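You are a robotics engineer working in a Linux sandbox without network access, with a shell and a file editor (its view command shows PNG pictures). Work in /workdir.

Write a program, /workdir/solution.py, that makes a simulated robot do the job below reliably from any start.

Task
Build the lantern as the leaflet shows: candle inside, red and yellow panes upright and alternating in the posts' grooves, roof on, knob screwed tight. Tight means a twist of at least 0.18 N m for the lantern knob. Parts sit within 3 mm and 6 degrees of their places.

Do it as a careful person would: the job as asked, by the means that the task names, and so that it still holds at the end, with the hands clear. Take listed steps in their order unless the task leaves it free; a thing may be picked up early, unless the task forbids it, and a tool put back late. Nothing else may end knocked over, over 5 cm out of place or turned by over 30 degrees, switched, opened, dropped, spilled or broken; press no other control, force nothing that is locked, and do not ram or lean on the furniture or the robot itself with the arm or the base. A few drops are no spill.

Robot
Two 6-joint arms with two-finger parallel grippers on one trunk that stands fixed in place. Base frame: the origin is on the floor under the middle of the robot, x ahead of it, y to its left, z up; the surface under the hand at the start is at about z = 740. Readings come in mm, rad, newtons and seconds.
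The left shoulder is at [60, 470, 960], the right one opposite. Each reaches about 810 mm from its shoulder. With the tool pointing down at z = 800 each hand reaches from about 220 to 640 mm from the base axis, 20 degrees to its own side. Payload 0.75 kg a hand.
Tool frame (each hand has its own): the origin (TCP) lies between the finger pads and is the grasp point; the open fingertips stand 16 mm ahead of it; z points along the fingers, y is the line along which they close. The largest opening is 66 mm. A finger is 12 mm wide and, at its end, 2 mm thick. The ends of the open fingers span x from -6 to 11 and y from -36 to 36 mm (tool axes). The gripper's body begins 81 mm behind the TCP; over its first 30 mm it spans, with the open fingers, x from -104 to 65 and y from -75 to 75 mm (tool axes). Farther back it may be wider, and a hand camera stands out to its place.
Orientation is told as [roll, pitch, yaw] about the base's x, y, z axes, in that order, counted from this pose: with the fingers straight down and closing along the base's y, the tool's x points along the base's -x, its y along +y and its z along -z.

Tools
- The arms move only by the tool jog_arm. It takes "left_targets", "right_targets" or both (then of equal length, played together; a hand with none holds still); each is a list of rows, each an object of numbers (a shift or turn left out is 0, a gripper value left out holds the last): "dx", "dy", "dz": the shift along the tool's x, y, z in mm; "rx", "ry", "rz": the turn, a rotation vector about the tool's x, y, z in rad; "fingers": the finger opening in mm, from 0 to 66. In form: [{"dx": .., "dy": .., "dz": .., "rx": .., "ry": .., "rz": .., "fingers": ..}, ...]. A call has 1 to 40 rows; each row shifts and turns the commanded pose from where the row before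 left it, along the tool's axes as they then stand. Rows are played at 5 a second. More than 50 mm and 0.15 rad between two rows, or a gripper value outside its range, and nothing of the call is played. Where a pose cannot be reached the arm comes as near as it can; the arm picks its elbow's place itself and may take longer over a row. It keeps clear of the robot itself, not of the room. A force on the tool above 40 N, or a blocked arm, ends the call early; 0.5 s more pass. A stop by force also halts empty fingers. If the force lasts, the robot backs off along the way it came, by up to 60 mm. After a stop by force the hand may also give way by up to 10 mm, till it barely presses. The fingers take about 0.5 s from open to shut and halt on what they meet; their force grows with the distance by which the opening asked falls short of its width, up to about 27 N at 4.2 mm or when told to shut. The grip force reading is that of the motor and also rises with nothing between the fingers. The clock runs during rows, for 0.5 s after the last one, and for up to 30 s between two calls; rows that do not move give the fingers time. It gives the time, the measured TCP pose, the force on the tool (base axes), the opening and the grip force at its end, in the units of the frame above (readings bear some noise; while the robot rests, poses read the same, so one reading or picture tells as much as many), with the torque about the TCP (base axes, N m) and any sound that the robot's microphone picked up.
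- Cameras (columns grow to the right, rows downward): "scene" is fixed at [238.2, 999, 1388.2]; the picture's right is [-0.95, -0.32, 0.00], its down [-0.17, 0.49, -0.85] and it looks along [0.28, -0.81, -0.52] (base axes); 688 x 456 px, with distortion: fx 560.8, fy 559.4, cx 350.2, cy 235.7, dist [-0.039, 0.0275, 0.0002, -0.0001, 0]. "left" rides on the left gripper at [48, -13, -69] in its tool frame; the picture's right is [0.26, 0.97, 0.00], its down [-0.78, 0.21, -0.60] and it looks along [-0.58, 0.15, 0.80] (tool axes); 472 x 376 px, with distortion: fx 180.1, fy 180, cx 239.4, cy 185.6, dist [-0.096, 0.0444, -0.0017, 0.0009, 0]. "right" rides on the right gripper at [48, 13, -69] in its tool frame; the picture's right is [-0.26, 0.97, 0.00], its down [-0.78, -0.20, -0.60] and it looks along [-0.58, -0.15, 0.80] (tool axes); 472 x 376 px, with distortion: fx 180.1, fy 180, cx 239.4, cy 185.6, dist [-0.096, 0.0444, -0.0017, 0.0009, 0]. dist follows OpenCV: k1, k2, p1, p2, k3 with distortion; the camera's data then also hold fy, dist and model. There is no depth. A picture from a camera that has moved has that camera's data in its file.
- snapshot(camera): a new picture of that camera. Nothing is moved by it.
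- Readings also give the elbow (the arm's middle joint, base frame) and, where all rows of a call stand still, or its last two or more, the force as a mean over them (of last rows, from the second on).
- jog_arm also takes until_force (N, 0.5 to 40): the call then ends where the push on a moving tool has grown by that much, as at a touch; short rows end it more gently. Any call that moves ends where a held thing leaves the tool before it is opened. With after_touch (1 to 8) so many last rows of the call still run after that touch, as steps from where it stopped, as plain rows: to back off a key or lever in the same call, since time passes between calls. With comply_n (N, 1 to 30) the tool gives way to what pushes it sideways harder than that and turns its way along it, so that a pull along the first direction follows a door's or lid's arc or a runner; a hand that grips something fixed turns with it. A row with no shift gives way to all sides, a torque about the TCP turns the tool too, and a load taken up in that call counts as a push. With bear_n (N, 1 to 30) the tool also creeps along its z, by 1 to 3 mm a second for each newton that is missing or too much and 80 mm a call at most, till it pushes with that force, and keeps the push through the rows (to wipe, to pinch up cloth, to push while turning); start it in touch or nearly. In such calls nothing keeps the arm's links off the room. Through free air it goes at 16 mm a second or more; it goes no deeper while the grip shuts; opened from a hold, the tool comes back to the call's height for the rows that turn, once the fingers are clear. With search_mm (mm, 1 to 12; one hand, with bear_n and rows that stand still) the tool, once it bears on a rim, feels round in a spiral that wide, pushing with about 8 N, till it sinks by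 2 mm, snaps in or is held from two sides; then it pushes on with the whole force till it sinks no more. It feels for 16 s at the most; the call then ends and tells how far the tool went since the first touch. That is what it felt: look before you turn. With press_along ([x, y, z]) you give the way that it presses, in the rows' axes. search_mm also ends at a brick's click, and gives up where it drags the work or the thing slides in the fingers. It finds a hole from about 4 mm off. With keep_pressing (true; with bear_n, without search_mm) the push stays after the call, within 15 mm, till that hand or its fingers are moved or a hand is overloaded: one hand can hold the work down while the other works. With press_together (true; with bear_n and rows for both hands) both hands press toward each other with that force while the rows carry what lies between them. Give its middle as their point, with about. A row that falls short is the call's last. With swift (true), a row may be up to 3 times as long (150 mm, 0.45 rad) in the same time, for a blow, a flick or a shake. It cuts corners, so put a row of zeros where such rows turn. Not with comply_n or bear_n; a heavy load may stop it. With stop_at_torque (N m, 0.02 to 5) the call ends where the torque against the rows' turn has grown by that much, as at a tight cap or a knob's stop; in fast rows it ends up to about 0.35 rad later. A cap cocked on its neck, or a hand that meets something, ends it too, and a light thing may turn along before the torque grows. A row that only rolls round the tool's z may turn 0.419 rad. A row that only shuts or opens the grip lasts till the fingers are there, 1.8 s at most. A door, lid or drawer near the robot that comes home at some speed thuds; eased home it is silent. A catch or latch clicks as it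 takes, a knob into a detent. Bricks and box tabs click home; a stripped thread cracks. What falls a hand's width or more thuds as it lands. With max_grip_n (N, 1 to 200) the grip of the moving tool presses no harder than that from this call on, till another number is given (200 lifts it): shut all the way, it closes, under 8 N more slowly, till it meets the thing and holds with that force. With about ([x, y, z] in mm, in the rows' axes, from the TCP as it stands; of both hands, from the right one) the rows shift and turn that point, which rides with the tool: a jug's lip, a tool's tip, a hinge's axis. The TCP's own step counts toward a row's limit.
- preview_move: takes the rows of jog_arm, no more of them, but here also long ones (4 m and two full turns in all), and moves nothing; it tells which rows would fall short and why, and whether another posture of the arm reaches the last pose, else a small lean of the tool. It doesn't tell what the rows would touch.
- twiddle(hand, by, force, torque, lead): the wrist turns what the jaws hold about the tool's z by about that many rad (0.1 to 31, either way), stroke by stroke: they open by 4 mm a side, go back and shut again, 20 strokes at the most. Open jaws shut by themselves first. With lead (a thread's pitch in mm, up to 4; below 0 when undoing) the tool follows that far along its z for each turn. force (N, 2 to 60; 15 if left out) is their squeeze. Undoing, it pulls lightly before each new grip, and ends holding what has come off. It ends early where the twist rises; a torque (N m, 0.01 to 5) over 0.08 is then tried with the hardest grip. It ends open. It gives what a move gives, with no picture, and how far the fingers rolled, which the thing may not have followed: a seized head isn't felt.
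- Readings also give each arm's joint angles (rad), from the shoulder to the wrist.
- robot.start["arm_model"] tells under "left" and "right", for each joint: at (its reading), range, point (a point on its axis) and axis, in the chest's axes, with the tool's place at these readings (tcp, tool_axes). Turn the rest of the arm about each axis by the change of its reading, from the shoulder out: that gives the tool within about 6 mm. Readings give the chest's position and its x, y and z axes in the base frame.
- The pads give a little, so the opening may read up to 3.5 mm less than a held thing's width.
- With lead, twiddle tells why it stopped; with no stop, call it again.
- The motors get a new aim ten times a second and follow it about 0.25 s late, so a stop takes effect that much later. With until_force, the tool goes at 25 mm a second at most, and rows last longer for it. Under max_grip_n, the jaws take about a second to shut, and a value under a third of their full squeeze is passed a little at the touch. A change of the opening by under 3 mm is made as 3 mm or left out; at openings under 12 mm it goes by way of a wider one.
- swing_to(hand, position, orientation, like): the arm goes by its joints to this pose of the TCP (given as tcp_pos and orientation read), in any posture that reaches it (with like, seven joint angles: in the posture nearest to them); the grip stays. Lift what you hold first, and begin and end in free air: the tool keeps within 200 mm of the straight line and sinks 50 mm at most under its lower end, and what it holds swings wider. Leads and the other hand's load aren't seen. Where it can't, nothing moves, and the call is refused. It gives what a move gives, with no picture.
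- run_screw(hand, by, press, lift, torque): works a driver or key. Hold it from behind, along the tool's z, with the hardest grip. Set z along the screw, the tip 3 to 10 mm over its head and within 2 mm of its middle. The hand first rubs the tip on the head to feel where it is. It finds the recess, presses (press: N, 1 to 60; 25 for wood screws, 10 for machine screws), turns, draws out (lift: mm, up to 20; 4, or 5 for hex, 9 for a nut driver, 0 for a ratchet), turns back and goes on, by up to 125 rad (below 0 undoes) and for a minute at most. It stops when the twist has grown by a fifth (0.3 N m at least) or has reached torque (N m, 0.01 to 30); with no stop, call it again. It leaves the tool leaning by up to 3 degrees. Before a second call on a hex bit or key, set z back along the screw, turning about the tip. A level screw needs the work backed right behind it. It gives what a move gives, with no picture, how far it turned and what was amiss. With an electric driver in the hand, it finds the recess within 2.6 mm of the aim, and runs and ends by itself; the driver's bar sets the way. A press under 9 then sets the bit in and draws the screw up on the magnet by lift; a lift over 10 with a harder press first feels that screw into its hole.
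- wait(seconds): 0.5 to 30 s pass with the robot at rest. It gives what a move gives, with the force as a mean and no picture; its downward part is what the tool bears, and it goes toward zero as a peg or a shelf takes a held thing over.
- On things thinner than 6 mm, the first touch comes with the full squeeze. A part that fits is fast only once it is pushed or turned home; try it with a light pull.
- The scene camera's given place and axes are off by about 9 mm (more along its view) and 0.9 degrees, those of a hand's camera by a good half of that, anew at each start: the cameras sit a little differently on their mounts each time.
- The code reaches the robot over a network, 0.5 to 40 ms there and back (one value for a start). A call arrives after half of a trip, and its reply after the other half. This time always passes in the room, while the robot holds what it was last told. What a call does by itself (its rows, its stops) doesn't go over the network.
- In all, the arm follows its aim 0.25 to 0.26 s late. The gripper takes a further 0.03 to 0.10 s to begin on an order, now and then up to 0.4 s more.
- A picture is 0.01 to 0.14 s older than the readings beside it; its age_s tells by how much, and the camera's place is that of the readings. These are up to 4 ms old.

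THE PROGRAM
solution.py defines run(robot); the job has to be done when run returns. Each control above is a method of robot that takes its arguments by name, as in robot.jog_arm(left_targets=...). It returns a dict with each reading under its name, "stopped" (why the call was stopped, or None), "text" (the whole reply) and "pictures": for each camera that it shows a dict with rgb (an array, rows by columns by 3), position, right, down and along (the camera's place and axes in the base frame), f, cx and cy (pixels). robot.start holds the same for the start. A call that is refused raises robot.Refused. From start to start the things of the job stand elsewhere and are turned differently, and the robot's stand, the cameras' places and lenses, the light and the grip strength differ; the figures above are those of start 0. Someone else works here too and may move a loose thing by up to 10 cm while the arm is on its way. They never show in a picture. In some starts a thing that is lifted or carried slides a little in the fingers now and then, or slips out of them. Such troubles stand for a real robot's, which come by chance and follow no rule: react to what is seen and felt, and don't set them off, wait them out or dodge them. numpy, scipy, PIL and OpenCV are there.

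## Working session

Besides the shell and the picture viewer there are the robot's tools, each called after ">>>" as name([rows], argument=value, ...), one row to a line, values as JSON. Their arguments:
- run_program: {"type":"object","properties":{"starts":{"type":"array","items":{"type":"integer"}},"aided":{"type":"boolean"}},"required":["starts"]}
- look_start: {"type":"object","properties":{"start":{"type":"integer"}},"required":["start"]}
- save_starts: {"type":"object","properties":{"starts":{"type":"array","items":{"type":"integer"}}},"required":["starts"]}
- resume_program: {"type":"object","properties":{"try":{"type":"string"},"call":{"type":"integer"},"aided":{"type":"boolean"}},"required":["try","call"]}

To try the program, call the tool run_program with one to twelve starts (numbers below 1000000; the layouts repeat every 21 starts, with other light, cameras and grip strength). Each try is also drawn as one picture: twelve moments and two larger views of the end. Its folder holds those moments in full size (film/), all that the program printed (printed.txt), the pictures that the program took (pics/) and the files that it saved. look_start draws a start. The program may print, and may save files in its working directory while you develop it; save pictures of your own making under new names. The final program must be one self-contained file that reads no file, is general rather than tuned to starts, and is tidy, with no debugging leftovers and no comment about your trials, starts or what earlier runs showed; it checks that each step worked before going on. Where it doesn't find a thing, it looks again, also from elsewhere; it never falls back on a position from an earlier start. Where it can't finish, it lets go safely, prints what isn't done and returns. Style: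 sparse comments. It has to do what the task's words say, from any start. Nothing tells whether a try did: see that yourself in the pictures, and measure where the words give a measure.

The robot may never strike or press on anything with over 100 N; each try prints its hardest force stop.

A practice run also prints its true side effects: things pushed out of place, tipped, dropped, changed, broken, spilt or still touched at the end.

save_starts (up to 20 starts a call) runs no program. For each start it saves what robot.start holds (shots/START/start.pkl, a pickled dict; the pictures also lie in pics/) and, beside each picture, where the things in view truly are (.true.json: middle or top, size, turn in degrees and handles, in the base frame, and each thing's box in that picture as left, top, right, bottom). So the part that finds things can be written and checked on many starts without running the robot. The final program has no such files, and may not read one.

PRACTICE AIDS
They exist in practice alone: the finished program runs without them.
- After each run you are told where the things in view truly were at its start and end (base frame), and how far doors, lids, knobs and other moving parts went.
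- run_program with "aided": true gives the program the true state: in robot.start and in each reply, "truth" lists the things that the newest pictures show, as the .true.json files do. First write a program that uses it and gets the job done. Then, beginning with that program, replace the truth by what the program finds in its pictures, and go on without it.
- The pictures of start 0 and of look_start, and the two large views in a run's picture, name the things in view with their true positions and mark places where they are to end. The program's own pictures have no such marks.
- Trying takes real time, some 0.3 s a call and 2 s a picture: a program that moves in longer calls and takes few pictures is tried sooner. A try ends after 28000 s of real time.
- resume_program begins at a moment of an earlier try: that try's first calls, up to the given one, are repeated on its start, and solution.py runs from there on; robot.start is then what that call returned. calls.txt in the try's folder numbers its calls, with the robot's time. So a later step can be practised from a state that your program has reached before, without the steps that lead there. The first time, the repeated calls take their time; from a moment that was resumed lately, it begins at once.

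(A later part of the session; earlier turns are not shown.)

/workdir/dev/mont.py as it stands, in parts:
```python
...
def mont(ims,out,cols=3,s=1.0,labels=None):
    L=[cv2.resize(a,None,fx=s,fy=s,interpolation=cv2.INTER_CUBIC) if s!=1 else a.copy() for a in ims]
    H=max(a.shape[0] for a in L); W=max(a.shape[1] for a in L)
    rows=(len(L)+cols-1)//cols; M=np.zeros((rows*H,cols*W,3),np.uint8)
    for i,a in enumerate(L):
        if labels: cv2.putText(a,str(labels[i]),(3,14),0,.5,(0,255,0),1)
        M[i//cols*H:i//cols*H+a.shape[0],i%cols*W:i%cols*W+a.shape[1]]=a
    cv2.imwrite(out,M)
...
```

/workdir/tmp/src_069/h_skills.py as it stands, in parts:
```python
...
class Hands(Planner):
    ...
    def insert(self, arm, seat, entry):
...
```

```bash
cd /workdir && cat src/g_plans.py | head -90; cat dev/build.py; sed -n 1,200p dev/wrap.py 2>/dev/null | head -120; ls dev | tr '\n' ' '
```

```text
# ---------------------------------------------------------------- choosing how to carry a thing

class Hold:
    """A way to pinch a thing: the tool's pose in the thing's frame. Only a final hold serves to put it down."""

    def __init__(self, point, heading, tilt, width, cost=0.0, final=True, short=0.0):
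        self.pose = leaning(point, heading, np.radians(tilt)) @ tf(-PINCH - short * UP)
        self.tilt, self.width, self.cost, self.final = tilt, width, cost, final
        self.opening = min(width + 20 - 2 * short, 66)

    def fits(self, opening):
        return max(self.width - 4.5, .7) < opening < self.width + 3.5

    def balls(self, opening):
        B = hand_balls(opening)
        return np.c_[apply(self.pose, B[:, :3]), B[:, 3]]


class Handling:
    """The holds for a kind of thing, which looks the same after each of so many equal turns.

    The rescues are further holds with which to pick it up after a fall."""

    def __init__(self, holds, spins, level=False, rescues=()):
        self.holds, self.spins, self.level, self.rescues = holds, turns(spins), level, list(rescues)

    @lru_cache(None)
    def passes(self, given):
        """The (cost, hold, spin) with which the other hand can take the thing over."""
        options, A = [], given.balls(given.width)
        for hold in () if self.level else self.holds:
            B = np.vstack([hold.balls(hold.width), hold.balls(hold.opening)])
            for spin in self.spins[::max(len(self.spins) // 8, 1)]:
                gaps = cdist(A[:, :3], apply(spin, B[:, :3])) - A[:, 3:] - B[:, 3]
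                fingers, hands = gaps.min(), gaps[np.ix_(A[:, 3] > 11, B[:, 3] > 11)].min()
                if fingers > 5 and hands > 20:
                    options.append((hold.cost + (max(45 - hands, 0) / 25) ** 2 + (max(11 - fingers, 0) / 3) ** 2, hold, spin))
        return options


class Grasp:
    """One hand's turn at a thing. If it takes over from the other hand, meeting is where that one holds it."""

    def __init__(self, arm, hold, spin):
        self.arm, self.hold, self.spin, self.meeting = arm, hold, spin, None


class Plan:
    def __init__(self, cost, body, grasps, target=None):
        self.cost, self.body, self.grasps, self.target = cost, body, grasps, target

    def __lt__(self, other):
        return self.cost < other.cost


def cheapest(plans):
    return min((plan for plan in plans if plan), default=None)


def axis_holds(height, width, tilts, headings=(0,), **options):
    return [Hold((0, 0, height), heading, tilt, width, cost, **options)
            for tilt, cost in tilts.items() for heading in headings]


BASE_HANDLING = Handling(
    axis_holds(ROD_TOP - 26, 6, {0: .3, -15: .2, 20: .5, -30: 0, -45: 0, -60: .3, -75: 1, 40: 1.5, 60: 2.5, 75: 3}, circle(3) / 6)
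    + axis_holds(ROD_TOP - 76, 6, {-45: 0, -55: .3, -75: 1, 45: 1.5}, circle(3) / 6), 6, level=True)
ROOF_HANDLING = Handling(axis_holds(
    47, 34, {0: 0, -15: .4, 15: .4, -30: 1, 30: 1, -42: 2, 42: 2}, circle(3) / 6), 6, level=True)
CANDLE_HANDLING = Handling(
    axis_holds(36, 32, {60: .3, 72: .6}) + axis_holds(28, 32, {60: .6, 72: .9})
    + axis_holds(58, 32, {sign * tilt: tilt / 150 for tilt in (0, 25, 42, 48, 54, 60, 66, 72) for sign in (1, -1)})
    + axis_holds(58, 32, {56: 4, -56: 4}, short=3), 72,
    rescues=[hold for height in (10, 28, 58) for hold in axis_holds(
        height, 32, dict.fromkeys((90, -90, 115, -115, 135, -135, 180)[:4 if height > 10 else 7], 1), final=False)])
KNOB_HANDLING = Handling(
    [Hold((-PINCH[0], 0, 10), 0, 0, 28)]
    + axis_holds(9, 28, {90: 0, -90: 0, 110: .3, -110: .3, 130: .8, -128: .8, 70: .5, -70: .5, 180: 0}, final=False)
    + axis_holds(9, 28, {sign * tilt: 2 for tilt in (60, 80, 100, 120, 140) for sign in (1, -1)}, final=False, short=3.5)
    + axis_holds(11, 28, {25: .3, -25: .3, 45: .6, -38: .6}, final=False), 48)
POST_HANDLING = Handling(
    [Hold((0, 0, POST_TOP - 18), np.pi / 2 + k * SIXTH, tilt, 18, (tilt / 25) ** 2 + (k % 3 > 0) + (tilt < 0))
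     for k in range(6) for tilt in (0, -15, 15, -30, 30)]
    + axis_holds(20, 18, {90: 2, -90: 2, 125: 2, -125: 2}, np.pi / 2 + circle(6), final=False), 1,
    rescues=[Hold((0, 0, height), k * SIXTH / 2, tilt, 18 if k % 2 else 20, abs(height - 50) / 40 + abs(abs(tilt) - 90) / 50, False)
             for k in range(12) for height in (14, 50, 72, 98) for tilt in (90, -90, 65, -65, 115, -115, 135, -135, 45, -45)])
PANE_TOP_HOLDS = [Hold((3, 0, PANE_HEIGHT - 16), heading, tilt, 3, cost) for heading, tilt, cost in (
    (0, 0, 0), (0, -12, 0), (0, -25, .6), (0, -38, 1.5), (np.pi, 22, .6), (np.pi, 35, 1.2))]
PANE_HANDLING = Handling(PANE_TOP_HOLDS + [
    Hold((-19, 0, height), heading, tilt, 3, cost, final=False) for heading, tilt, height, cost in (
import glob,re,sys
def build(final=False):
    s='\n\n'.join(open(f).read() for f in sorted(glob.glob('/workdir/src/*.py')))
    if final: s=''.join(l for l in s.splitlines(True) if not l.rstrip().endswith('#dev'))
    return s
if __name__=='__main__':
    open('/workdir/dev/lantern.py','w').write(build())
    if 'final' in sys.argv: open('/workdir/solution.py','w').write(build(True))
__pycache__ an.py an1.py an10.py an11.py an12.py an13.py an2.py an3.py an4.py an5.py an6.py an7.py an8.py an9.py bc.py bd.py brief.sh build.py cc.py cv1.py cv2_.py cv3.py cv4.py cv5.py data.py dbg.py dc.py dc2.py dc3.py dr.py e.py ed.py err1.py err2.py err3.py fallback_029.py fallback_044.py fallback_046.py final_049.py final_052.py final_057.py final_063.py final_064.py final_069.py fing.py fing2.py fing3.py fr1.py fr2.py fr3.py g1.py g2.py g3.py g4.py g5.py geo0.py geo1.py geo2.py ins.py jr.py kin.py lantern.py lay.py lev.py lint.py m10.py m11.py m12.py m13.py m14.py m15.py m16.py m17.py m18.py m5.py m6.py m7.py m8.py m9.py mb.py mock.py mont.py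 moved.py oor.py p_lift.py peek.py pic.py plot.py probe.py resume.py resume2.py rp.py sab.py scen.py sl.py stat1.py stat2.py stat3.py stat4.py sv.py sv2.py t1.py t12.py t4.py tr.py v112.py v70.py vis.py x.py 
```

```bash
cd /workdir && grep -n "def sp" -A8 src/*.py dev/dbg.py | head -40; for r in runs/064_start20*; do echo == $r; grep -E "knob (tried|home|over)|tried.*knob|seated knob|knob h=" $r/out.txt | cut -c1-200 | head -30; done; cat dev/probe.py
```

```text
src/f_find.py:17:def spun(yaws, T=np.eye(4)):
src/f_find.py-18-    return [turn(rz(yaw)) @ T for yaw in yaws]
src/f_find.py-19-
src/f_find.py-20-
src/f_find.py-21-# For each shape: a colour that gives it away, and the ways in which it then rests on the table.
src/f_find.py-22-FACING = np.linspace(-1.3, 1.3, 17)
src/f_find.py-23-SIGNS = {
src/f_find.py-24-    BASE: [(WOOD, spun(circle(6) / 6))],
src/f_find.py-25-    ROOF: [(RED, spun(circle(6) / 6))],
--
src/f_find.py:128:    def spot(self, views, body, near=None, radius=150, shunned=(), lean=0.0):
src/f_find.py-129-        """The (score, pose) at which a thing, with all that it bears, shows best on the table."""
src/f_find.py-130-        scene, found = self.scene_without(body), [(0.0, None, body.shape)]
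src/f_find.py-131-        for view in views:
src/f_find.py-132-            self.take_in(view, [])
src/f_find.py-133-        allowed = np.minimum(*(norm(MAP - arm.shoulder[:2]) for arm in self.arms)) < 830
src/f_find.py-134-        allowed &= self.floor_gaps(MAP, [body]) > 0
src/f_find.py-135-        if self.span is not None:
src/f_find.py-136-            allowed &= self.within_bounds(MAP)
--
src/i_job.py:81:    def spots(self, body):
src/i_job.py-82-        """Free places for a thing that is in the way, better the more room they have."""
src/i_job.py-83-        (x0, y0), (x1, y1) = self.span
src/i_job.py-84-        size = 100 if body is self.base else 22
src/i_job.py-85-        S = grid(np.arange(x0 + size * .6 + 15, x1 - size, 30), np.arange(y0 + size, y1 - size, 30))
src/i_job.py-86-        room = self.floor_gaps(S, [body]) - size
src/i_job.py-87-        if body is not self.base:
src/i_job.py-88-            room = np.minimum(room, norm(S - (self.base.pose() if self.site is None else self.site)[:2, 3]) - 100 - size)
src/i_job.py-89-        reach = self.reach(self.left, S) if body is self.base else np.minimum(*(self.reach(a, S) for a in self.arms))
--
dev/dbg.py:77:def sp(c,body,seat,tag):
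dev/dbg.py-78-    tip=(0,0,-TENON*(body in c.posts))
dev/dbg.py-79-    D=inv(c.base.pose()@seat)@body.pose(); a=body.holder; r=a.reply
dev/dbg.py-80-    x=f" inhand={(c.belief[body.name]*[1,1,1,57,57,57]).round(1)} fit={body.fit:.2f}/{body.points}"
dev/dbg.py-81-    if tag=='inspected': return print('   insp'+x)
dev/dbg.py-82-    print(f"   {tag:8s} t={r['time']:.0f} tip={(apply(D,tip)-tip).round(1)} rot={(rv(D[:3,:3])*57.3).round(1)} Fz={r[a.name+'_wrist_force'][2]}"+(x if tag[:4]=='over' and not body.name.startswith(('post','pane')) else ''))
dev/dbg.py-83-LN.st=st; LN.sp=sp; LN.tb=tb
dev/dbg.py-84-def near(rec,c,body):
dev/dbg.py-85-    n=body.name.split()[0]; m=body.middle(); L=sorted(rec.true(n),key=lambda t:norm(t[0]-m)); print('   TRUE',body.name,L[:1],'est',m.round(1),round(np.degrees(yaw_of(body.pose()))))
== runs/064_start200
   seated knob [-7.  -1.  -0.8] 0.75/89
== runs/064_start201
   seated knob [-0.8 -0.2  1.9] 0.85/98
   knob h=6.6 friction=0.07 snug=False t=1201
   knob h=6.7 friction=0.14 snug=False t=1221
   knob h=5.8 friction=0.07 snug=False t=1241
   knob h=5.0 friction=0.07 snug=False t=1258
   knob h=4.4 friction=0.07 snug=False t=1278
   knob h=3.5 friction=0.06 snug=False t=1296
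   knob h=2.7 friction=0.09 snug=False t=1314
   knob h=1.9 friction=0.06 snug=False t=1332
   knob h=1.2 friction=0.06 snug=True t=1342
== runs/064_start202
   seated knob [-1.9 -0.4  3. ] 0.84/103
   knob h=7.2 friction=0.04 snug=False t=949
   knob h=6.9 friction=0.1 snug=False t=966
   knob h=5.9 friction=0.07 snug=False t=984
   knob h=5.3 friction=0.07 snug=False t=1001
   knob h=4.4 friction=0.09 snug=False t=1018
   knob h=3.6 friction=0.09 snug=False t=1034
   knob h=2.7 friction=0.08 snug=False t=1051
   knob h=2.0 friction=0.05 snug=False t=1067
   knob h=1.5 friction=0.06 snug=True t=1078
== runs/064_start203
== runs/064_start204
   seated knob [-7.7 -0.9  1.5] 0.74/90
   seated knob [-0.9 -0.1  1.5] 0.86/101
   knob h=7.5 friction=0.1 snug=False t=1674
   knob h=6.3 friction=0.15 snug=False t=1694
   knob h=5.5 friction=0.13 snug=False t=1717
   knob h=4.8 friction=0.1 snug=False t=1736
   knob h=3.9 friction=0.11 snug=False t=1755
   knob h=2.9 friction=0.1 snug=False t=1775
   knob h=2.1 friction=0.09 snug=False t=1794
   knob h=1.4 friction=0.06 snug=False t=1814
   knob h=1.6 friction=0.14 snug=True t=1824
== runs/064_start205
   knob h=6.6 friction=0.08 snug=False t=1046
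   knob h=6.5 friction=0.08 snug=False t=1064
   knob h=5.6 friction=0.05 snug=False t=1083
   knob h=5.1 friction=0.07 snug=False t=1104
   knob h=4.1 friction=0.06 snug=False t=1126
   knob h=3.3 friction=0.04 snug=False t=1146
   knob h=2.3 friction=0.08 snug=False t=1166
   knob h=1.5 friction=0.07 snug=False t=1186
   knob h=2.1 friction=0.09 snug=True t=1195
import os; os.environ['OMP_NUM_THREADS']=os.environ['OPENBLAS_NUM_THREADS']='1'
import sys,shutil; sys.path.insert(0,'/workdir/dev')
from dbg import *
def run(robot):
    shutil.copy('/workdir/dev/lantern.py','lantern.py')
    rec=Rec(robot); hook(rec,True); dumps(rec); out=sys.stdout; sys.stdout=open('out.txt','w',buffering=1); t0=time.process_time()
    from scen import SCEN; from sab import sabotage; S=SCEN.get(int(os.getcwd().split('start')[-1]))
    class Enough(Exception): pass
    def enough(c): raise Enough
    if S=='short': Job.mount_candle=enough
    elif S=='knoboff':
        ph=Job.push_home; once=[]
        def push_home(c,arm,seat,entry):
            ph(c,arm,seat,entry)
            if c.held(arm) is c.knob and not once:
                once.append(1); arm.grip(48); arm.move([arm.pose()@tf((22,0,0))],6); arm.grip(0); c.moved(arm,'test')
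        Job.push_home=push_home
    elif isinstance(S,tuple):
        ph=Job.push_home; once=[]
        def push_home(c,arm,seat,entry):
            if c.held(arm) is c.knob and not once:
                once.append(1); tool=lambda h,x=0,y=0: tf((x,y,0))@c.base.pose()@seat@lift(h)@inv(c.knob.local())
                c.go(arm,tool(entry+20)); c.sight(arm,c.base,c.knob); c.move(arm,tool(entry+20,*S)); c.move(arm,tool(entry-5,*S))
                print('  SABOTAGE knob',rec.n); arm.grip(45); arm.move([tool(entry+30,*S),tool(entry+30),tool(entry+3)],9); arm.grip(18); c.moved(arm,'test')
            ph(c,arm,seat,entry)
        Job.push_home=push_home
    elif S: sabotage(rec,**S)
    try: LN.run(rec)
    except Enough: pass
    finally:
        rec.save(); print(f'END n={rec.n} t={rec.log[-1][2].get("time")} cpu={time.process_time()-t0:.0f}'); sys.stdout=out
        print(''.join(l[:110].rstrip()+'\n' for l in [l for l in open('out.txt') if l.startswith(('  TROUBLE','Not done','END'))][-4:]))
```

```bash
cd /workdir && ls runs/070_start209; tail -120 runs/070_start209/calls.txt | cut -c1-150 | head -5; grep -n "" runs/070_start209/calls.txt | awk -F: '$1>440 && $1<560' | cut -c1-170
```

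```text
calls.txt
film
film.png
pics
printed.txt
solution.py
473 949.5 s jog_arm
474 951.0 s jog_arm
475 951.1 s snapshot
476 952.2 s snapshot
477 959.0 s jog_arm
441:441 892.8 s jog_arm
442:442 892.8 s snapshot
443:443 894.7 s jog_arm
444:444 894.7 s snapshot
445:445 897.3 s jog_arm
446:446 898.6 s jog_arm
447:447 900.4 s jog_arm
448:448 901.9 s jog_arm
449:449 906.0 s jog_arm
450:450 906.0 s snapshot
451:451 914.8 s jog_arm
452:452 914.8 s snapshot
453:453 916.6 s jog_arm
454:454 916.6 s snapshot
455:455 918.4 s jog_arm
456:456 919.8 s jog_arm
457:457 920.9 s jog_arm
458:458 922.9 s jog_arm
459:459 928.3 s jog_arm
460:460 928.3 s snapshot
461:461 928.4 s snapshot
462:462 931.4 s jog_arm
463:463 931.4 s snapshot
464:464 933.6 s jog_arm
465:465 933.6 s snapshot
466:466 936.5 s jog_arm
467:467 936.5 s snapshot
468:468 939.1 s jog_arm
469:469 941.3 s jog_arm
470:470 942.6 s jog_arm
471:471 945.0 s jog_arm
472:472 947.7 s jog_arm
473:473 949.5 s jog_arm
474:474 951.0 s jog_arm
475:475 951.1 s snapshot
476:476 952.2 s snapshot
477:477 959.0 s jog_arm
478:478 967.0 s jog_arm
479:479 967.1 s snapshot
480:480 968.5 s jog_arm
481:481 968.5 s snapshot
482:482 970.2 s jog_arm
483:483 970.9 s jog_arm
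484:484 971.7 s jog_arm
485:485 972.4 s jog_arm
486:486 973.2 s jog_arm
487:487 974.5 s jog_arm
488:488 976.3 s jog_arm
489:489 983.4 s jog_arm
490:490 983.4 s snapshot
491:491 983.5 s snapshot
492:492 985.5 s jog_arm
493:493 985.5 s snapshot
494:494 985.5 s snapshot
495:495 987.9 s jog_arm
496:496 987.9 s snapshot
497:497 987.9 s snapshot
498:498 990.4 s jog_arm
499:499 992.7 s jog_arm
500:500 993.9 s jog_arm
501:501 996.8 s jog_arm
502:502 998.6 s jog_arm
503:503 999.9 s jog_arm
504:504 1002.1 s jog_arm
505:505 1003.6 s jog_arm
506:506 1003.7 s snapshot
507:507 1004.0 s snapshot
508:508 1013.2 s jog_arm
509:509 1014.0 s jog_arm
510:510 1014.0 s snapshot
511:511 1015.5 s jog_arm
512:512 1015.5 s snapshot
513:513 1017.2 s jog_arm
514:514 1017.9 s jog_arm
515:515 1019.3 s jog_arm
516:516 1021.0 s jog_arm
517:517 1027.5 s jog_arm
518:518 1027.5 s snapshot
519:519 1032.9 s jog_arm
520:520 1032.9 s snapshot
521:521 1034.6 s jog_arm
522:522 1034.6 s snapshot
523:523 1036.6 s jog_arm
524:524 1037.4 s jog_arm
525:525 1038.7 s jog_arm
526:526 1040.1 s jog_arm
527:527 1042.0 s jog_arm
528:528 1046.9 s jog_arm
529:529 1046.9 s snapshot
530:530 1048.9 s jog_arm
531:531 1050.7 s jog_arm
532:532 1052.9 s jog_arm
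533:533 1055.1 s jog_arm
534:534 1056.2 s jog_arm
535:535 1058.0 s jog_arm
536:536 1059.5 s jog_arm
537:537 1059.6 s snapshot
538:538 1061.5 s wait
539:539 1069.5 s jog_arm
540:540 1072.0 s jog_arm
541:541 1072.0 s snapshot
542:542 1074.4 s jog_arm
543:543 1074.5 s snapshot
544:544 1079.5 s jog_arm
545:545 1079.6 s snapshot
546:546 1085.1 s jog_arm
547:547 1085.1 s snapshot
548:548 1091.5 s jog_arm
549:549 1100.2 s jog_arm
550:550 1101.8 s jog_arm
551:551 1101.8 s snapshot
552:552 1111.1 s jog_arm
553:553 1112.9 s jog_arm
554:554 1121.5 s jog_arm
555:555 1123.0 s jog_arm
556:556 1123.0 s snapshot
557:557 1127.4 s jog_arm
558:558 1127.5 s snapshot
559:559 1130.9 s jog_arm
```

```bash
cd /workdir && for r in runs/064_start20[0124] runs/05[0-4]_start*; do [ -f $r/out.txt ] || continue; echo == $r; awk '/^fetch knob/{p=1} /knob h=/{p=0} p' $r/out.txt | grep -E "over|tried|home|seated|TROUBLE" | cut -c1-170 | tail -12; done | head -190
```

```text
== runs/064_start200
  TROUBLE 507 the knob lies out of reach @mount_knob/mount/fit/bring_within_reach/drag
  TROUBLE 509 the knob lies out of reach @mount_knob/mount/fit/bring_within_reach/drag
  TROUBLE 511 the knob lies out of reach @mount_knob/mount/fit/bring_within_reach/drag
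  TROUBLE 513 the knob lies out of reach @mount_knob/mount/fit/bring_within_reach/drag
  TROUBLE 515 the knob lies out of reach @mount_knob/mount/fit/bring_within_reach/drag
  TROUBLE 517 the knob lies out of reach @mount_knob/mount/fit/bring_within_reach/drag
  TROUBLE 519 the knob lies out of reach @mount_knob/mount/fit/bring_within_reach/drag
  TROUBLE 521 the knob lies out of reach @mount_knob/mount/fit/bring_within_reach/drag
  TROUBLE 523 the knob lies out of reach @mount_knob/mount/fit/bring_within_reach/drag
  TROUBLE 525 the knob lies out of reach @mount_knob/mount/fit/bring_within_reach/drag
  TROUBLE 527 the knob lies out of reach @mount_knob/mount/fit/bring_within_reach/drag
  TROUBLE 529 the knob lies out of reach @mount_knob/mount/fit/bring_within_reach/drag
== runs/064_start201
  TROUBLE 530 the knob is not where it was @mount_knob/mount/fit/insert/push_home/go/moved
   over [0. 0.] t=1175 tip=[-0.3 -0.3  7.4] rot=[0.2 0.6 0.4] Fz=-1.9 inhand=[-0.2 -0.4  1.2 -0.1 -1.4 -0.4] fit=0.84/83
   tried    t=1177 tip=[-0.3 -0.4  1.9] rot=[-0.1  0.2  0.2] Fz=3.2
   home     t=1178 tip=[ 0.  -0.2  2.3] rot=[-0.1 -0.   0. ] Fz=10.5
   seated knob [-0.8 -0.2  1.9] 0.85/98
== runs/064_start202
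  TROUBLE 451 the left arm cannot reach a pose @mount_knob/mount/fit/insert/push_home/move/move/joints_for
   over [0. 0.] t=934 tip=[-0.3 -1.   8.2] rot=[0.3 0.2 0. ] Fz=2.3 inhand=[-0.9 -0.1  1.2  0.2 -0.7 -0.1] fit=0.87/70
   tried    t=935 tip=[-1.3  0.2  2.5] rot=[-0.3  0.3  0. ] Fz=2.5
   home     t=936 tip=[-1.2  0.   2. ] rot=[-0.5  0.3 -0.3] Fz=8.9
   seated knob [-1.9 -0.4  3. ] 0.84/103
== runs/064_start204
   seated knob [-7.7 -0.9  1.5] 0.74/90
  TROUBLE 519 the knob cannot be found @tighten/grip_knob/hunt/find
  TROUBLE 553 the knob cannot be found @tighten/grip_knob/hunt/find
  TROUBLE 587 the knob cannot be found @tighten/grip_knob/hunt/find
  TROUBLE 620 the knob cannot be found @tighten/grip_knob/hunt/find
  TROUBLE 652 the knob cannot be found @tighten/grip_knob/hunt/find
  TROUBLE 680 the knob has come off the rod @tighten/grip_knob
   over [0. 0.] t=1656 tip=[-0.1  0.6 12.3] rot=[ 0.2 -0.2 -0.3] Fz=2.3 inhand=[-1.3 -0.   1.2 -0.1  0.2  0.1] fit=0.77/79
   tried    t=1658 tip=[ 0.  -0.5  1.5] rot=[-0.2 -0.1 -0.2] Fz=4.0
   home     t=1659 tip=[ 0.  -0.4  1.5] rot=[-0.2 -0.2 -0.1] Fz=12.9
   seated knob [-0.9 -0.1  1.5] 0.86/101
== runs/051_start62
   over (0, 0) t=1139 tip=[ 0.   0.1 10.9] rot=[0.1 0.3 0.1] Fz=1.2 inhand=[ 1.3 -0.2  1.8  0.6  1.  -0.1] fit=0.66/76
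   tried    t=1145 tip=[-1.  -0.1  1.5] rot=[-0.2 -0.3  0.3] Fz=-5.1
   home     t=1146 tip=[-0.7 -0.2  1. ] rot=[0.  0.1 0.1] Fz=1.4
   seated knob [-1.1 -0.3  2.1] 0.87/99
== runs/051_start91
   over (0, 0) t=965 tip=[ 2.6  1.9 13.7] rot=[ 0.1 -0.3 -0. ] Fz=2.7 inhand=[-1.1 -0.4  1.4  0.2 -0.4 -0.4] fit=0.72/49
   over (0, 0) t=968 tip=[ 0.9  0.5 12.2] rot=[ 0.2 -0.  -0.1] Fz=2.3 inhand=[-1.4 -0.4  1.8  0.4 -0.1 -0.4] fit=0.60/53
   tried    t=974 tip=[2.2 0.6 8.1] rot=[ 0.  -1.3 -0.3] Fz=10.4
   over (0, 0) t=978 tip=[-0.5  1.1 10.1] rot=[ 0.4  0.4 -0.4] Fz=0.6 inhand=[-2.1 -0.4  3.1  0.7  1.7 -0.5] fit=0.64/51
   tried    t=980 tip=[-0.9 -0.1  3.2] rot=[ 0.2  0.1 -0.2] Fz=9.2
   home     t=981 tip=[-0.9  0.   3.1] rot=[ 0.2 -0.4 -0.2] Fz=13.8
   home     t=983 tip=[-0.9 -0.2  2.9] rot=[-0.  -0.7 -0.1] Fz=17.0
   seated knob [ 0.2 -0.1  0.6] 0.74/100
== runs/053_start34
  TROUBLE 408 the knob is not where it was @mount_knob/mount/fit/fetch/take/sight/sight
   over (0, 0) t=885 tip=[-0.9  0.2 11.3] rot=[-0.1  0.4 -0.1] Fz=2.7 inhand=[-0.9  0.   1.1 -0.   0.2 -0.1] fit=0.83/49
   tried    t=887 tip=[ 0.4 -0.6  2.6] rot=[-0.2  0.  -0.1] Fz=2.0
   home     t=888 tip=[ 0.4 -0.4  1. ] rot=[-0.2  0.  -0.1] Fz=3.3
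   seated knob [ 0.5 -0.5  1.4] 0.73/97
== runs/053_start36
== runs/053_start38
   over (0, 0) t=910 tip=[ 1.9 -1.1 12. ] rot=[-0.  -0.4 -0.3] Fz=2.8 inhand=[-0.5 -0.2  0.8  0.1  0.9 -0.3] fit=0.71/48
   over (0, 0) t=912 tip=[ 0.7 -1.6 13. ] rot=[-0.2 -0.3  0. ] Fz=3.2 inhand=[-0.5 -0.2  0.9  0.2  0.8 -0.4] fit=0.54/48
   over (0, 0) t=915 tip=[ 0.2 -1.5 13.7] rot=[-0.1 -0.1 -0.4] Fz=3.1 inhand=[-0.6 -0.2  1.   0.2  0.8 -0.4] fit=0.61/47
   tried    t=921 tip=[-0.2 -0.4  0.8] rot=[-0.1  0.1 -0.4] Fz=4.7
   home     t=922 tip=[ 0.2 -0.4  0.8] rot=[-0.  -0.1 -0.2] Fz=6.4
   seated knob [-0.8 -0.3  1.9] 0.78/101
== runs/053_start41
   over (0, 0) t=1030 tip=[-1.2  1.2  8.5] rot=[0.2 0.4 0.3] Fz=-0.5 inhand=[-0.7  0.2  0.7 -0.1 -0.4  0.2] fit=0.76/43
   over (0, 0) t=1032 tip=[ 0.8  1.2 15.8] rot=[ 0.3 -0.2  0.2] Fz=0.3 inhand=[-0.7  0.2  0.8 -0.1 -0.4  0.2] fit=0.71/43
   over (0, 0) t=1035 tip=[ 1.4  1.2 13.8] rot=[ 0.2 -0.5  0.2] Fz=2.9 inhand=[-0.8  0.2  0.8 -0.1 -0.3  0.3] fit=0.71/42
   tried    t=1041 tip=[-1.8 -0.1  3.4] rot=[ 0.2 -0.1  0.7] Fz=0.0
   home     t=1042 tip=[-1.7  0.   2.7] rot=[ 0.2 -0.1  0.5] Fz=11.4
   seated knob [-1.2  0.   1.9] 0.88/98
== runs/053_start83
   over (0, 0) t=935 tip=[-1.2  0.  10.2] rot=[0.2 0.1 0.2] Fz=3.4 inhand=[-0.8 -0.1  0.3  0.5 -0.1 -0. ] fit=0.85/87
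   tried    t=937 tip=[-1.4 -0.4  2.3] rot=[-0.2  0.2  0.3] Fz=3.7
   home     t=938 tip=[-1.  -0.4  2.2] rot=[-0.2  0.1  0.2] Fz=11.7
   seated knob [-1.3  0.1  2.1] 0.89/100
== runs/053_start85
   over (0, 0) t=886 tip=[-1.1  0.4 11.2] rot=[-0.   0.3 -0.2] Fz=1.5 inhand=[-0.2 -0.2 -2.1 -0.2  0.4 -0.1] fit=0.79/71
   tried    t=888 tip=[-0.5  0.1  1.6] rot=[0.1 0.  0.3] Fz=6.7
   home     t=889 tip=[-0.5  0.2  1.6] rot=[0.1 0.  0.2] Fz=8.0
   seated knob [-0.3  0.4  0.3] 0.77/101
```

```bash
cd /workdir && ls runs/070_start209/pics | grep png | sed -n '215,290p' | tr '\n' ' '; cat dev/pic.py
```

```text
import sys,glob,os
run=sys.argv[1]
snaps=[l.split() for l in open(f'/workdir/runs/{run}/calls.txt') if 'snapshot' in l]
pics=sorted(p for p in glob.glob(f'/workdir/runs/{run}/pics/*.png') if not os.path.basename(p).startswith('000'))
pics.sort(key=lambda p:int(os.path.basename(p).split('_')[0]))
assert len(snaps)==len(pics),(len(snaps),len(pics))
a=[float(x) for x in sys.argv[2:]]
for s,p in zip(snaps,pics):
    if any(lo<=float(s[1])<=hi for lo,hi in zip(a[::2],a[1::2])): print(s[0],s[1],os.path.basename(p)[:-4],end='; ')
```

```bash
cd /workdir && python3 dev/pic.py 070_start209 1025 1135; cat dev/mont.py
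```

```text
518 1027.5 551_right; 520 1032.9 553_left; 522 1034.6 555_left; 529 1046.9 562_left; 537 1059.6 571_left; 541 1072.0 575_left; 543 1074.5 577_left; 545 1079.6 579_left; 547 1085.1 581_left; 551 1101.8 585_right; 556 1123.0 591_left; 558 1127.5 593_left; 560 1130.9 595_left; import sys,cv2,numpy as np
def mont(ims,out,cols=3,s=1.0,labels=None):
    L=[cv2.resize(a,None,fx=s,fy=s,interpolation=cv2.INTER_CUBIC) if s!=1 else a.copy() for a in ims]
    H=max(a.shape[0] for a in L); W=max(a.shape[1] for a in L)
    rows=(len(L)+cols-1)//cols; M=np.zeros((rows*H,cols*W,3),np.uint8)
    for i,a in enumerate(L):
        if labels: cv2.putText(a,str(labels[i]),(3,14),0,.5,(0,255,0),1)
        M[i//cols*H:i//cols*H+a.shape[0],i%cols*W:i%cols*W+a.shape[1]]=a
    cv2.imwrite(out,M)
if __name__=='__main__':
    cols=int(sys.argv[1]); s=float(sys.argv[2]); fs=sys.argv[3:]
    mont([cv2.imread(f) for f in fs],'/workdir/tmp/m.png',cols,s,[f.split('/')[-1] for f in fs])
```

```bash
cd /workdir && python3 - <<'E'
import sys,cv2; sys.path.insert(0,'dev')
from mont import mont
P='runs/070_start209/pics/'
fs=['555_left','562_left','571_left','575_left','577_left','579_left']
ims=[cv2.imread(P+f+'.png') for f in fs]
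mont([a[70:290,120:360] for a in ims],'tmp/m.png',3,2.2,fs)
E
```

```text
(no output)
```

View /workdir/tmp/m.png

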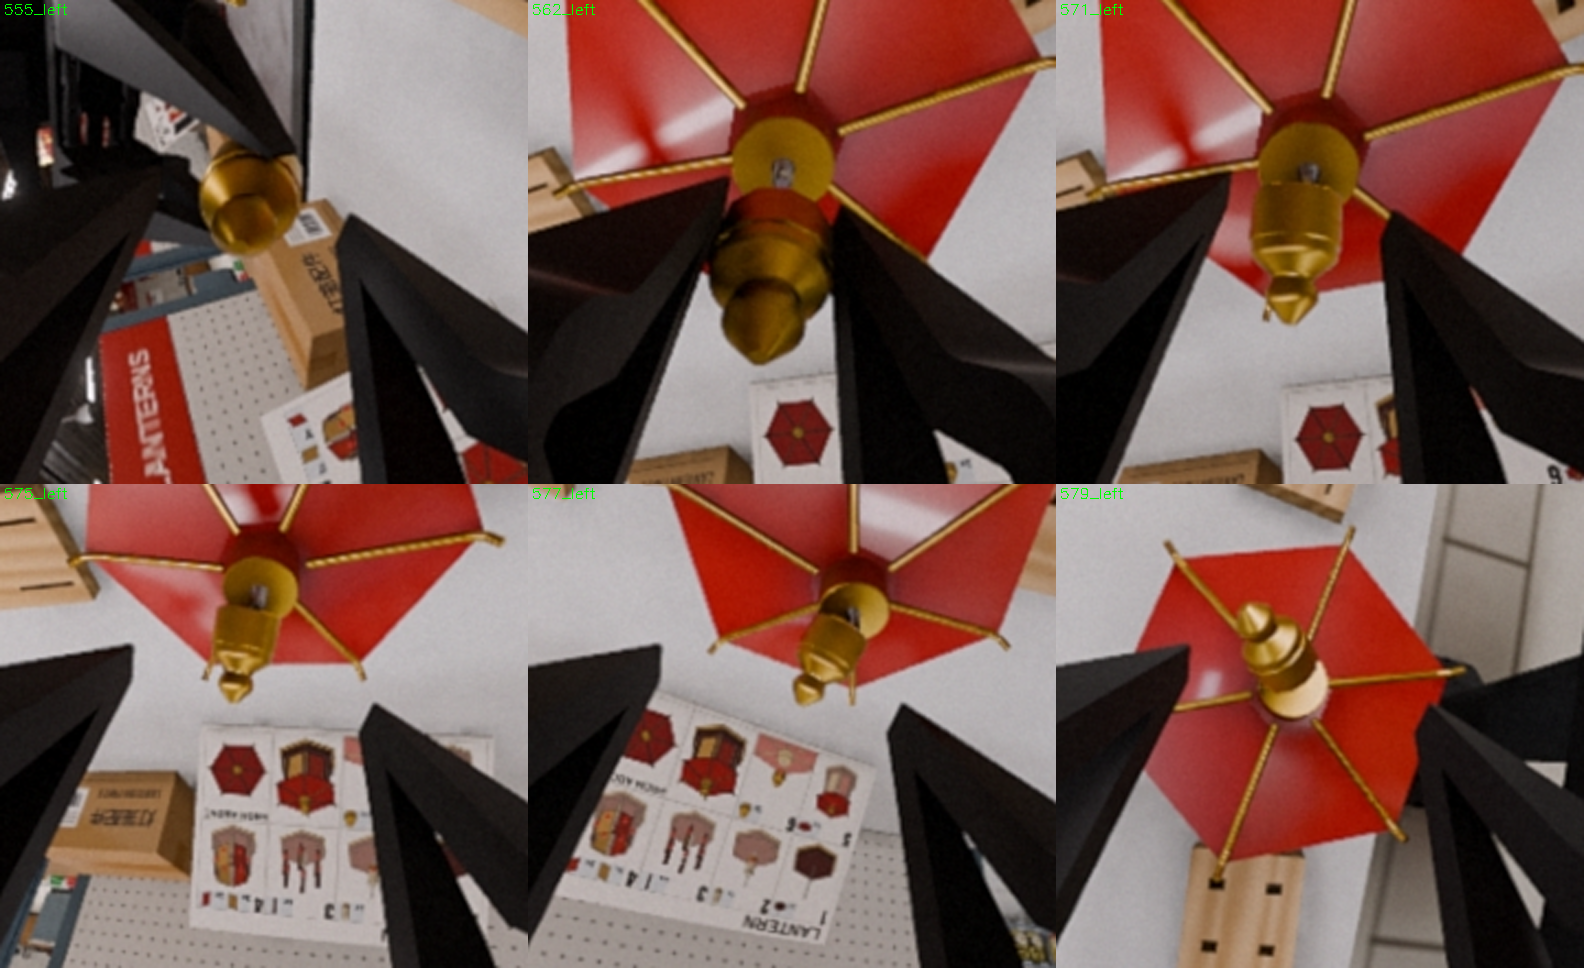

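```bash
cd /workdir && cat dev/dbg.py dev/rp.py; ls runs/064_start201/ck | tr '\n' ' '; ls -d runs/*/ck | wc -l; df -h /workdir | tail -1; nproc
```

```text
import pickle, time, os
import lantern as LN
from lantern import *
np.set_printoptions(precision=2,suppress=True,linewidth=200)
def draw(view,s=2,tint=True):
    im=cv2.resize(view.rgb[...,::-1],None,fx=s,fy=s,interpolation=cv2.INTER_CUBIC)
    if tint:
        m=cv2.resize((~view.free).astype('uint8'),None,fx=s,fy=s); im[cv2.morphologyEx(m,cv2.MORPH_GRADIENT,np.ones((2,2)))>0]=(255,120,0)
    for b,E in getattr(view,'outlines',{}).items():
        uv=getattr(E,'final',E.uv); miss=np.abs(((uv-E.found)*E.normal).sum(1))
        for u,w,m in zip(uv,E.weight,miss):
            x,y=np.round((u+.5)*s-.5).astype(int); im[max(y,0):y+(2 if s>2 else 1),max(x,0):x+(2 if s>2 else 1)]=(0,255,0) if w>0 and m<1 else (255,0,255)
    return im
class Rec:
    """records all calls"""
    def __init__(s,robot): s.robot=robot; s.log=[('start',{},robot.start)]; s.start=robot.start; s.Refused=robot.Refused; s.truth=robot.start.get('truth'); s.n=0
    def __getattr__(s,n):
        def f(**k):
            r=getattr(s.robot,n)(**k); s.n+=1; s.log.append((n,k,{**r,'pictures':{c:{x:y for x,y in p.items() if x!='rgb'} for c,p in (r.get('pictures') or {}).items()}}))
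            if r.get('truth'): s.truth=r['truth']
            if r.get('stopped'): print('   STOP',s.n,n,r['stopped'][:150])
            elif 'out of reach' in r.get('text',''): print('   REACH',s.n,r['text'].splitlines()[-1][:150])
            return r
        return f
    def save(s): pickle.dump(s.log,open('log.pkl','wb'))
    def true(s,name): return [(t['centre'],t['yaw'],t['tilt']) for t in s.truth if name in t['name']]
def hook(rec,quiet=False):
    os.makedirs('ov',exist_ok=True); ab=LN.absorb
    def absorb(belief,view,camera,bodies,backdrop):
        bodies=list(bodies); ab(belief,view,camera,bodies,backdrop)
        for b,E in view.outlines.items(): E.final=view.project(apply(b.pose(),E.X))
        if not bodies or 'finger' in bodies[0].name: return
        cv2.imwrite(f'ov/{rec.n:04d}_{camera.name}.jpg',draw(view,3),[1,88])
        if not quiet: print(f'  [{rec.n} {camera.name}]',' '.join(f"{b.name.replace(' ','')}:{b.fit:.2f}/{b.points}" for b in bodies if b.points))
    LN.absorb=absorb
def from_truth(c,T,s=10):
    def one(n): return [t for t in T if n in t['name']]
    sg=[s,s,0,0,0,s/100]
    for b,n in ((c.base,'base'),(c.roof,'roof'),(c.candle,'candle')):
        t=one(n)[0]; b.put(None,flat(*t['centre'][:2],np.radians(t['yaw'])),sg if n!='candle' else [s,s,0,0,0,0])
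    t=one('knob')[0]; c.knob.put(None,flat(*t['centre'][:2],np.radians(t['yaw']),754)@turn(ry(np.pi/2))@lift(-20),[0,s,s,.2,0,0])
    ts=one('post'); c.post_rack.put(None,flat(*np.mean([t['centre'][:2] for t in ts],0),np.radians(ts[0]['yaw'])),sg)
    for k,p in enumerate(c.posts): p.put(c.post_rack,tf((25*(1-2*(k//3)),55*(k%3-1),22.)),[.2,.2,0,.005,.005,.02])
    ts=one('pane'); c.pane_rack.put(None,flat(*np.mean([t['centre'][:2] for t in ts],0),np.radians(ts[0]['yaw']))@tf((0,2.8,0)),sg)
    for k,p in enumerate(c.panes): p.put(c.pane_rack,tf((93*(k%3-1),32*(2*(k//3)-1),8.),rx(.052)),[.4,.3,0,.01,.002,.005])
    for k,p in enumerate(c.panes): p.shape=PANES[RED if k%2 else YELLOW]
    X=np.vstack([apply(b.pose(),b.shape.corners) for b in c.bodies])[:,:2]; c.span=np.array([X.min(0),X.max(0)])
def _named():
    D={n:getattr(LN,n) for n in ('BASE','ROOF','CANDLE','KNOB','POST_RACK','PANE_RACK','POST')}
    D.update({f'pane{k}':v for k,v in enumerate(PANES.values())}); D.update({f'tip{k}':v for k,v in FINGERTIPS.items()})
    for n in dir(LN):
        if n.endswith('_HANDLING'): D.update({f'{n}{k}':h for k,h in enumerate(getattr(LN,n).holds)})
    return D
def dump(c,path,extra=None):
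    ids={id(v):k for k,v in _named().items()}; ids[id(c.robot)]='robot'
    class P(pickle.Pickler):
        def persistent_id(s,o): return 'rgb' if isinstance(o,np.ndarray) and o.ndim==3 and o.shape[0]>300 else ids.get(id(o))
    with open(path,'wb') as f: P(f).dump((c,extra))
def undump(path,robot=None):
    D=_named(); D['robot']=robot; D['rgb']=None
    class U(pickle.Unpickler):
        def persistent_load(s,k): return D[k]
    return U(open(path,'rb')).load()
def dumps(rec,d='ck'):
    os.makedirs(d,exist_ok=True); sg=Job.sight; ns=Job.next_step; rc=Job.recover
    def sight(c,arm,*b,**k): dump(c,f'{d}/s{rec.n+1}.pkl',(arm,b,k)); return sg(c,arm,*b,**k)
    def next_step(c): dump(c,f'{d}/c{rec.n}.pkl'); f=ns(c); print(f'STEP {f.__name__} call {rec.n}'); return f
    def recover(c): dump(c,f'{d}/r{rec.n}.pkl'); return rc(c)
    Job.sight=sight; Job.next_step=next_step; Job.recover=recover
def st(a,tag='',goal=None):
    r=a.reply; T=a.pose(); n=a.name
    e='' if goal is None else (inv(goal)@T)[:3,3].round(1)
    if tag=='shut': print(f"   {tag} n={a.robot.n} t={r['time']:.0f} err={e} w={a.opening}")
def tb(c,e):
    import traceback
    print('  TROUBLE',getattr(c.robot,'n',''),e,'@'+'/'.join(f.name for f in traceback.extract_tb(e.__traceback__)[1:]))
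def sp(c,body,seat,tag):
    tip=(0,0,-TENON*(body in c.posts))
    D=inv(c.base.pose()@seat)@body.pose(); a=body.holder; r=a.reply
    x=f" inhand={(c.belief[body.name]*[1,1,1,57,57,57]).round(1)} fit={body.fit:.2f}/{body.points}"
    if tag=='inspected': return print('   insp'+x)
    print(f"   {tag:8s} t={r['time']:.0f} tip={(apply(D,tip)-tip).round(1)} rot={(rv(D[:3,:3])*57.3).round(1)} Fz={r[a.name+'_wrist_force'][2]}"+(x if tag[:4]=='over' and not body.name.startswith(('post','pane')) else ''))
LN.st=st; LN.sp=sp; LN.tb=tb
def near(rec,c,body):
    n=body.name.split()[0]; m=body.middle(); L=sorted(rec.true(n),key=lambda t:norm(t[0]-m)); print('   TRUE',body.name,L[:1],'est',m.round(1),round(np.degrees(yaw_of(body.pose()))))
def calibrate(c):
    big=[c.base,c.roof,c.post_rack,c.pane_rack]
    for a,R in ((c.left,c.post_rack),(c.right,c.pane_rack)):
        p=R.pose()[:3,3]; d=p[:2]-a.shoulder[:2]; h=np.arctan2(d[1],d[0]); p=np.r_[a.shoulder[:2]+unit(d)*min(norm(d),430),1020]
        for i,(dh,t) in enumerate(((0,0),(-1.3*a.side,0),(-2.2*a.side,-.5),(1.2*a.side,-.3))):
            c.go(a,leaning(p,h+dh,t),40); c.look(a,big if i<2 else None,fingers=True)
        park(c,a)
def park(c,a): c.park(a)

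def slide_test(c,arm,tag):
    if not hasattr(c.robot,'snapshot'): return
    body=c.held(arm); b=c.belief; views=[c.look_around([]),c.look(arm,[])]; x,P,seat=b.x,b.P,body.seat; z0=body.middle()[2]; out=[]
    for drop in (-16,-8,0,8,16):
        b.x,b.P=x.copy(),P.copy(); body.seat=inv(arm.pose())@lift(-drop)@arm.pose()@seat; c.doubt(body,2); o=[]
        for v in views:
            c.take_in(v); o.append((round(body.fit,2),body.points))
        out.append((o,round(z0-body.middle()[2],1)))
    b.x,b.P,body.seat=x,P,seat
    print('SLIDE',tag,body.name.split()[0],body.grasp.hold.tilt,repr(out).replace('np.float64',''))
LN.slide_test=slide_test
"""replay a logged run with its own lantern.py and dump (cell, view) before each sight -> tmp/rp/RUN/N.pkl"""
import os; os.environ['OMP_NUM_THREADS']=os.environ['OPENBLAS_NUM_THREADS']='1'
import sys,pickle,glob,io,contextlib,numpy as np,cv2
def load_log(run):
    d=f'/workdir/runs/{run}'; L=pickle.load(open(d+'/log.pkl','rb'))
    return d,L
def picture(d,L,n):
    name,k,r=L[n]; cam=k['camera']; fs=[f for f in sorted(glob.glob(f'{d}/pics/*_{cam}.png'),key=lambda f:int(os.path.basename(f).split('_')[0]))]
    idx=[i for i,x in enumerate(L) if x[0]=='snapshot' and x[1]['camera']==cam]
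    f=fs[len(fs)-len(idx)+idx.index(n)]
    return {**r['pictures'][cam],'rgb':cv2.imread(f)[...,::-1].copy()}
class Replay:
    class Refused(Exception): pass
    def __init__(s,run): s.d,s.L=load_log(run); s.start=s.L[0][2]; s.n=0
    def __getattr__(s,n):
        def f(**k):
            s.n+=1
            if s.n>=len(s.L) or s.L[s.n][0]!=n: raise SystemExit(f'diverged at {s.n}')
            r=s.L[s.n][2]
            return {**r,'pictures':{k['camera']:picture(s.d,s.L,s.n)}} if n=='snapshot' else r
        return f
if __name__=='__main__':
    sys.path.insert(0,'/workdir/runs/'+sys.argv[1]); from dbg import *
    rb=Replay(sys.argv[1]); dumps(rb,rb.d+'/ck')
    with contextlib.redirect_stdout(io.StringIO()): LN.run(rb)
c119.pkl c145.pkl c169.pkl c195.pkl c224.pkl c245.pkl c273.pkl c313.pkl c354.pkl c389.pkl c41.pkl c426.pkl c465.pkl c478.pkl c499.pkl c515.pkl c539.pkl c571.pkl c59.pkl c60.pkl c91.pkl r471.pkl r530.pkl s103.pkl s106.pkl s108.pkl s110.pkl s118.pkl s121.pkl s123.pkl s130.pkl s133.pkl s135.pkl s144.pkl s147.pkl s149.pkl s158.pkl s161.pkl s168.pkl s172.pkl s174.pkl s182.pkl s185.pkl s187.pkl s194.pkl s197.pkl s199.pkl s205.pkl s208.pkl s213.pkl s216.pkl s223.pkl s226.pkl s228.pkl s234.pkl s237.pkl s244.pkl s247.pkl s249.pkl s257.pkl s260.pkl s262.pkl s264.pkl s272.pkl s275.pkl s277.pkl s284.pkl s286.pkl s288.pkl s299.pkl s302.pkl s304.pkl s312.pkl s315.pkl s317.pkl s327.pkl s329.pkl s331.pkl s342.pkl s345.pkl s353.pkl s358.pkl s360.pkl s371.pkl s376.pkl s378.pkl s388.pkl s391.pkl s393.pkl s399.pkl s401.pkl s403.pkl s412.pkl s415.pkl s417.pkl s425.pkl s428.pkl s430.pkl s436.pkl s438.pkl s440.pkl s449.pkl s45.pkl s452.pkl s454.pkl s456.pkl s464.pkl s469.pkl s47.pkl s471.pkl s480.pkl s482.pkl s488.pkl s498.pkl s502.pkl s504.pkl s51.pkl s510.pkl s514.pkl s520.pkl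 s522.pkl s54.pkl s542.pkl s544.pkl s552.pkl s554.pkl s556.pkl s564.pkl s570.pkl s576.pkl s58.pkl s586.pkl s595.pkl s605.pkl s613.pkl s622.pkl s63.pkl s631.pkl s640.pkl s648.pkl s65.pkl s71.pkl s73.pkl s75.pkl s81.pkl s83.pkl s90.pkl s95.pkl s97.pkl 130
/dev/vda        252G   19G   64G  23% /
2
```

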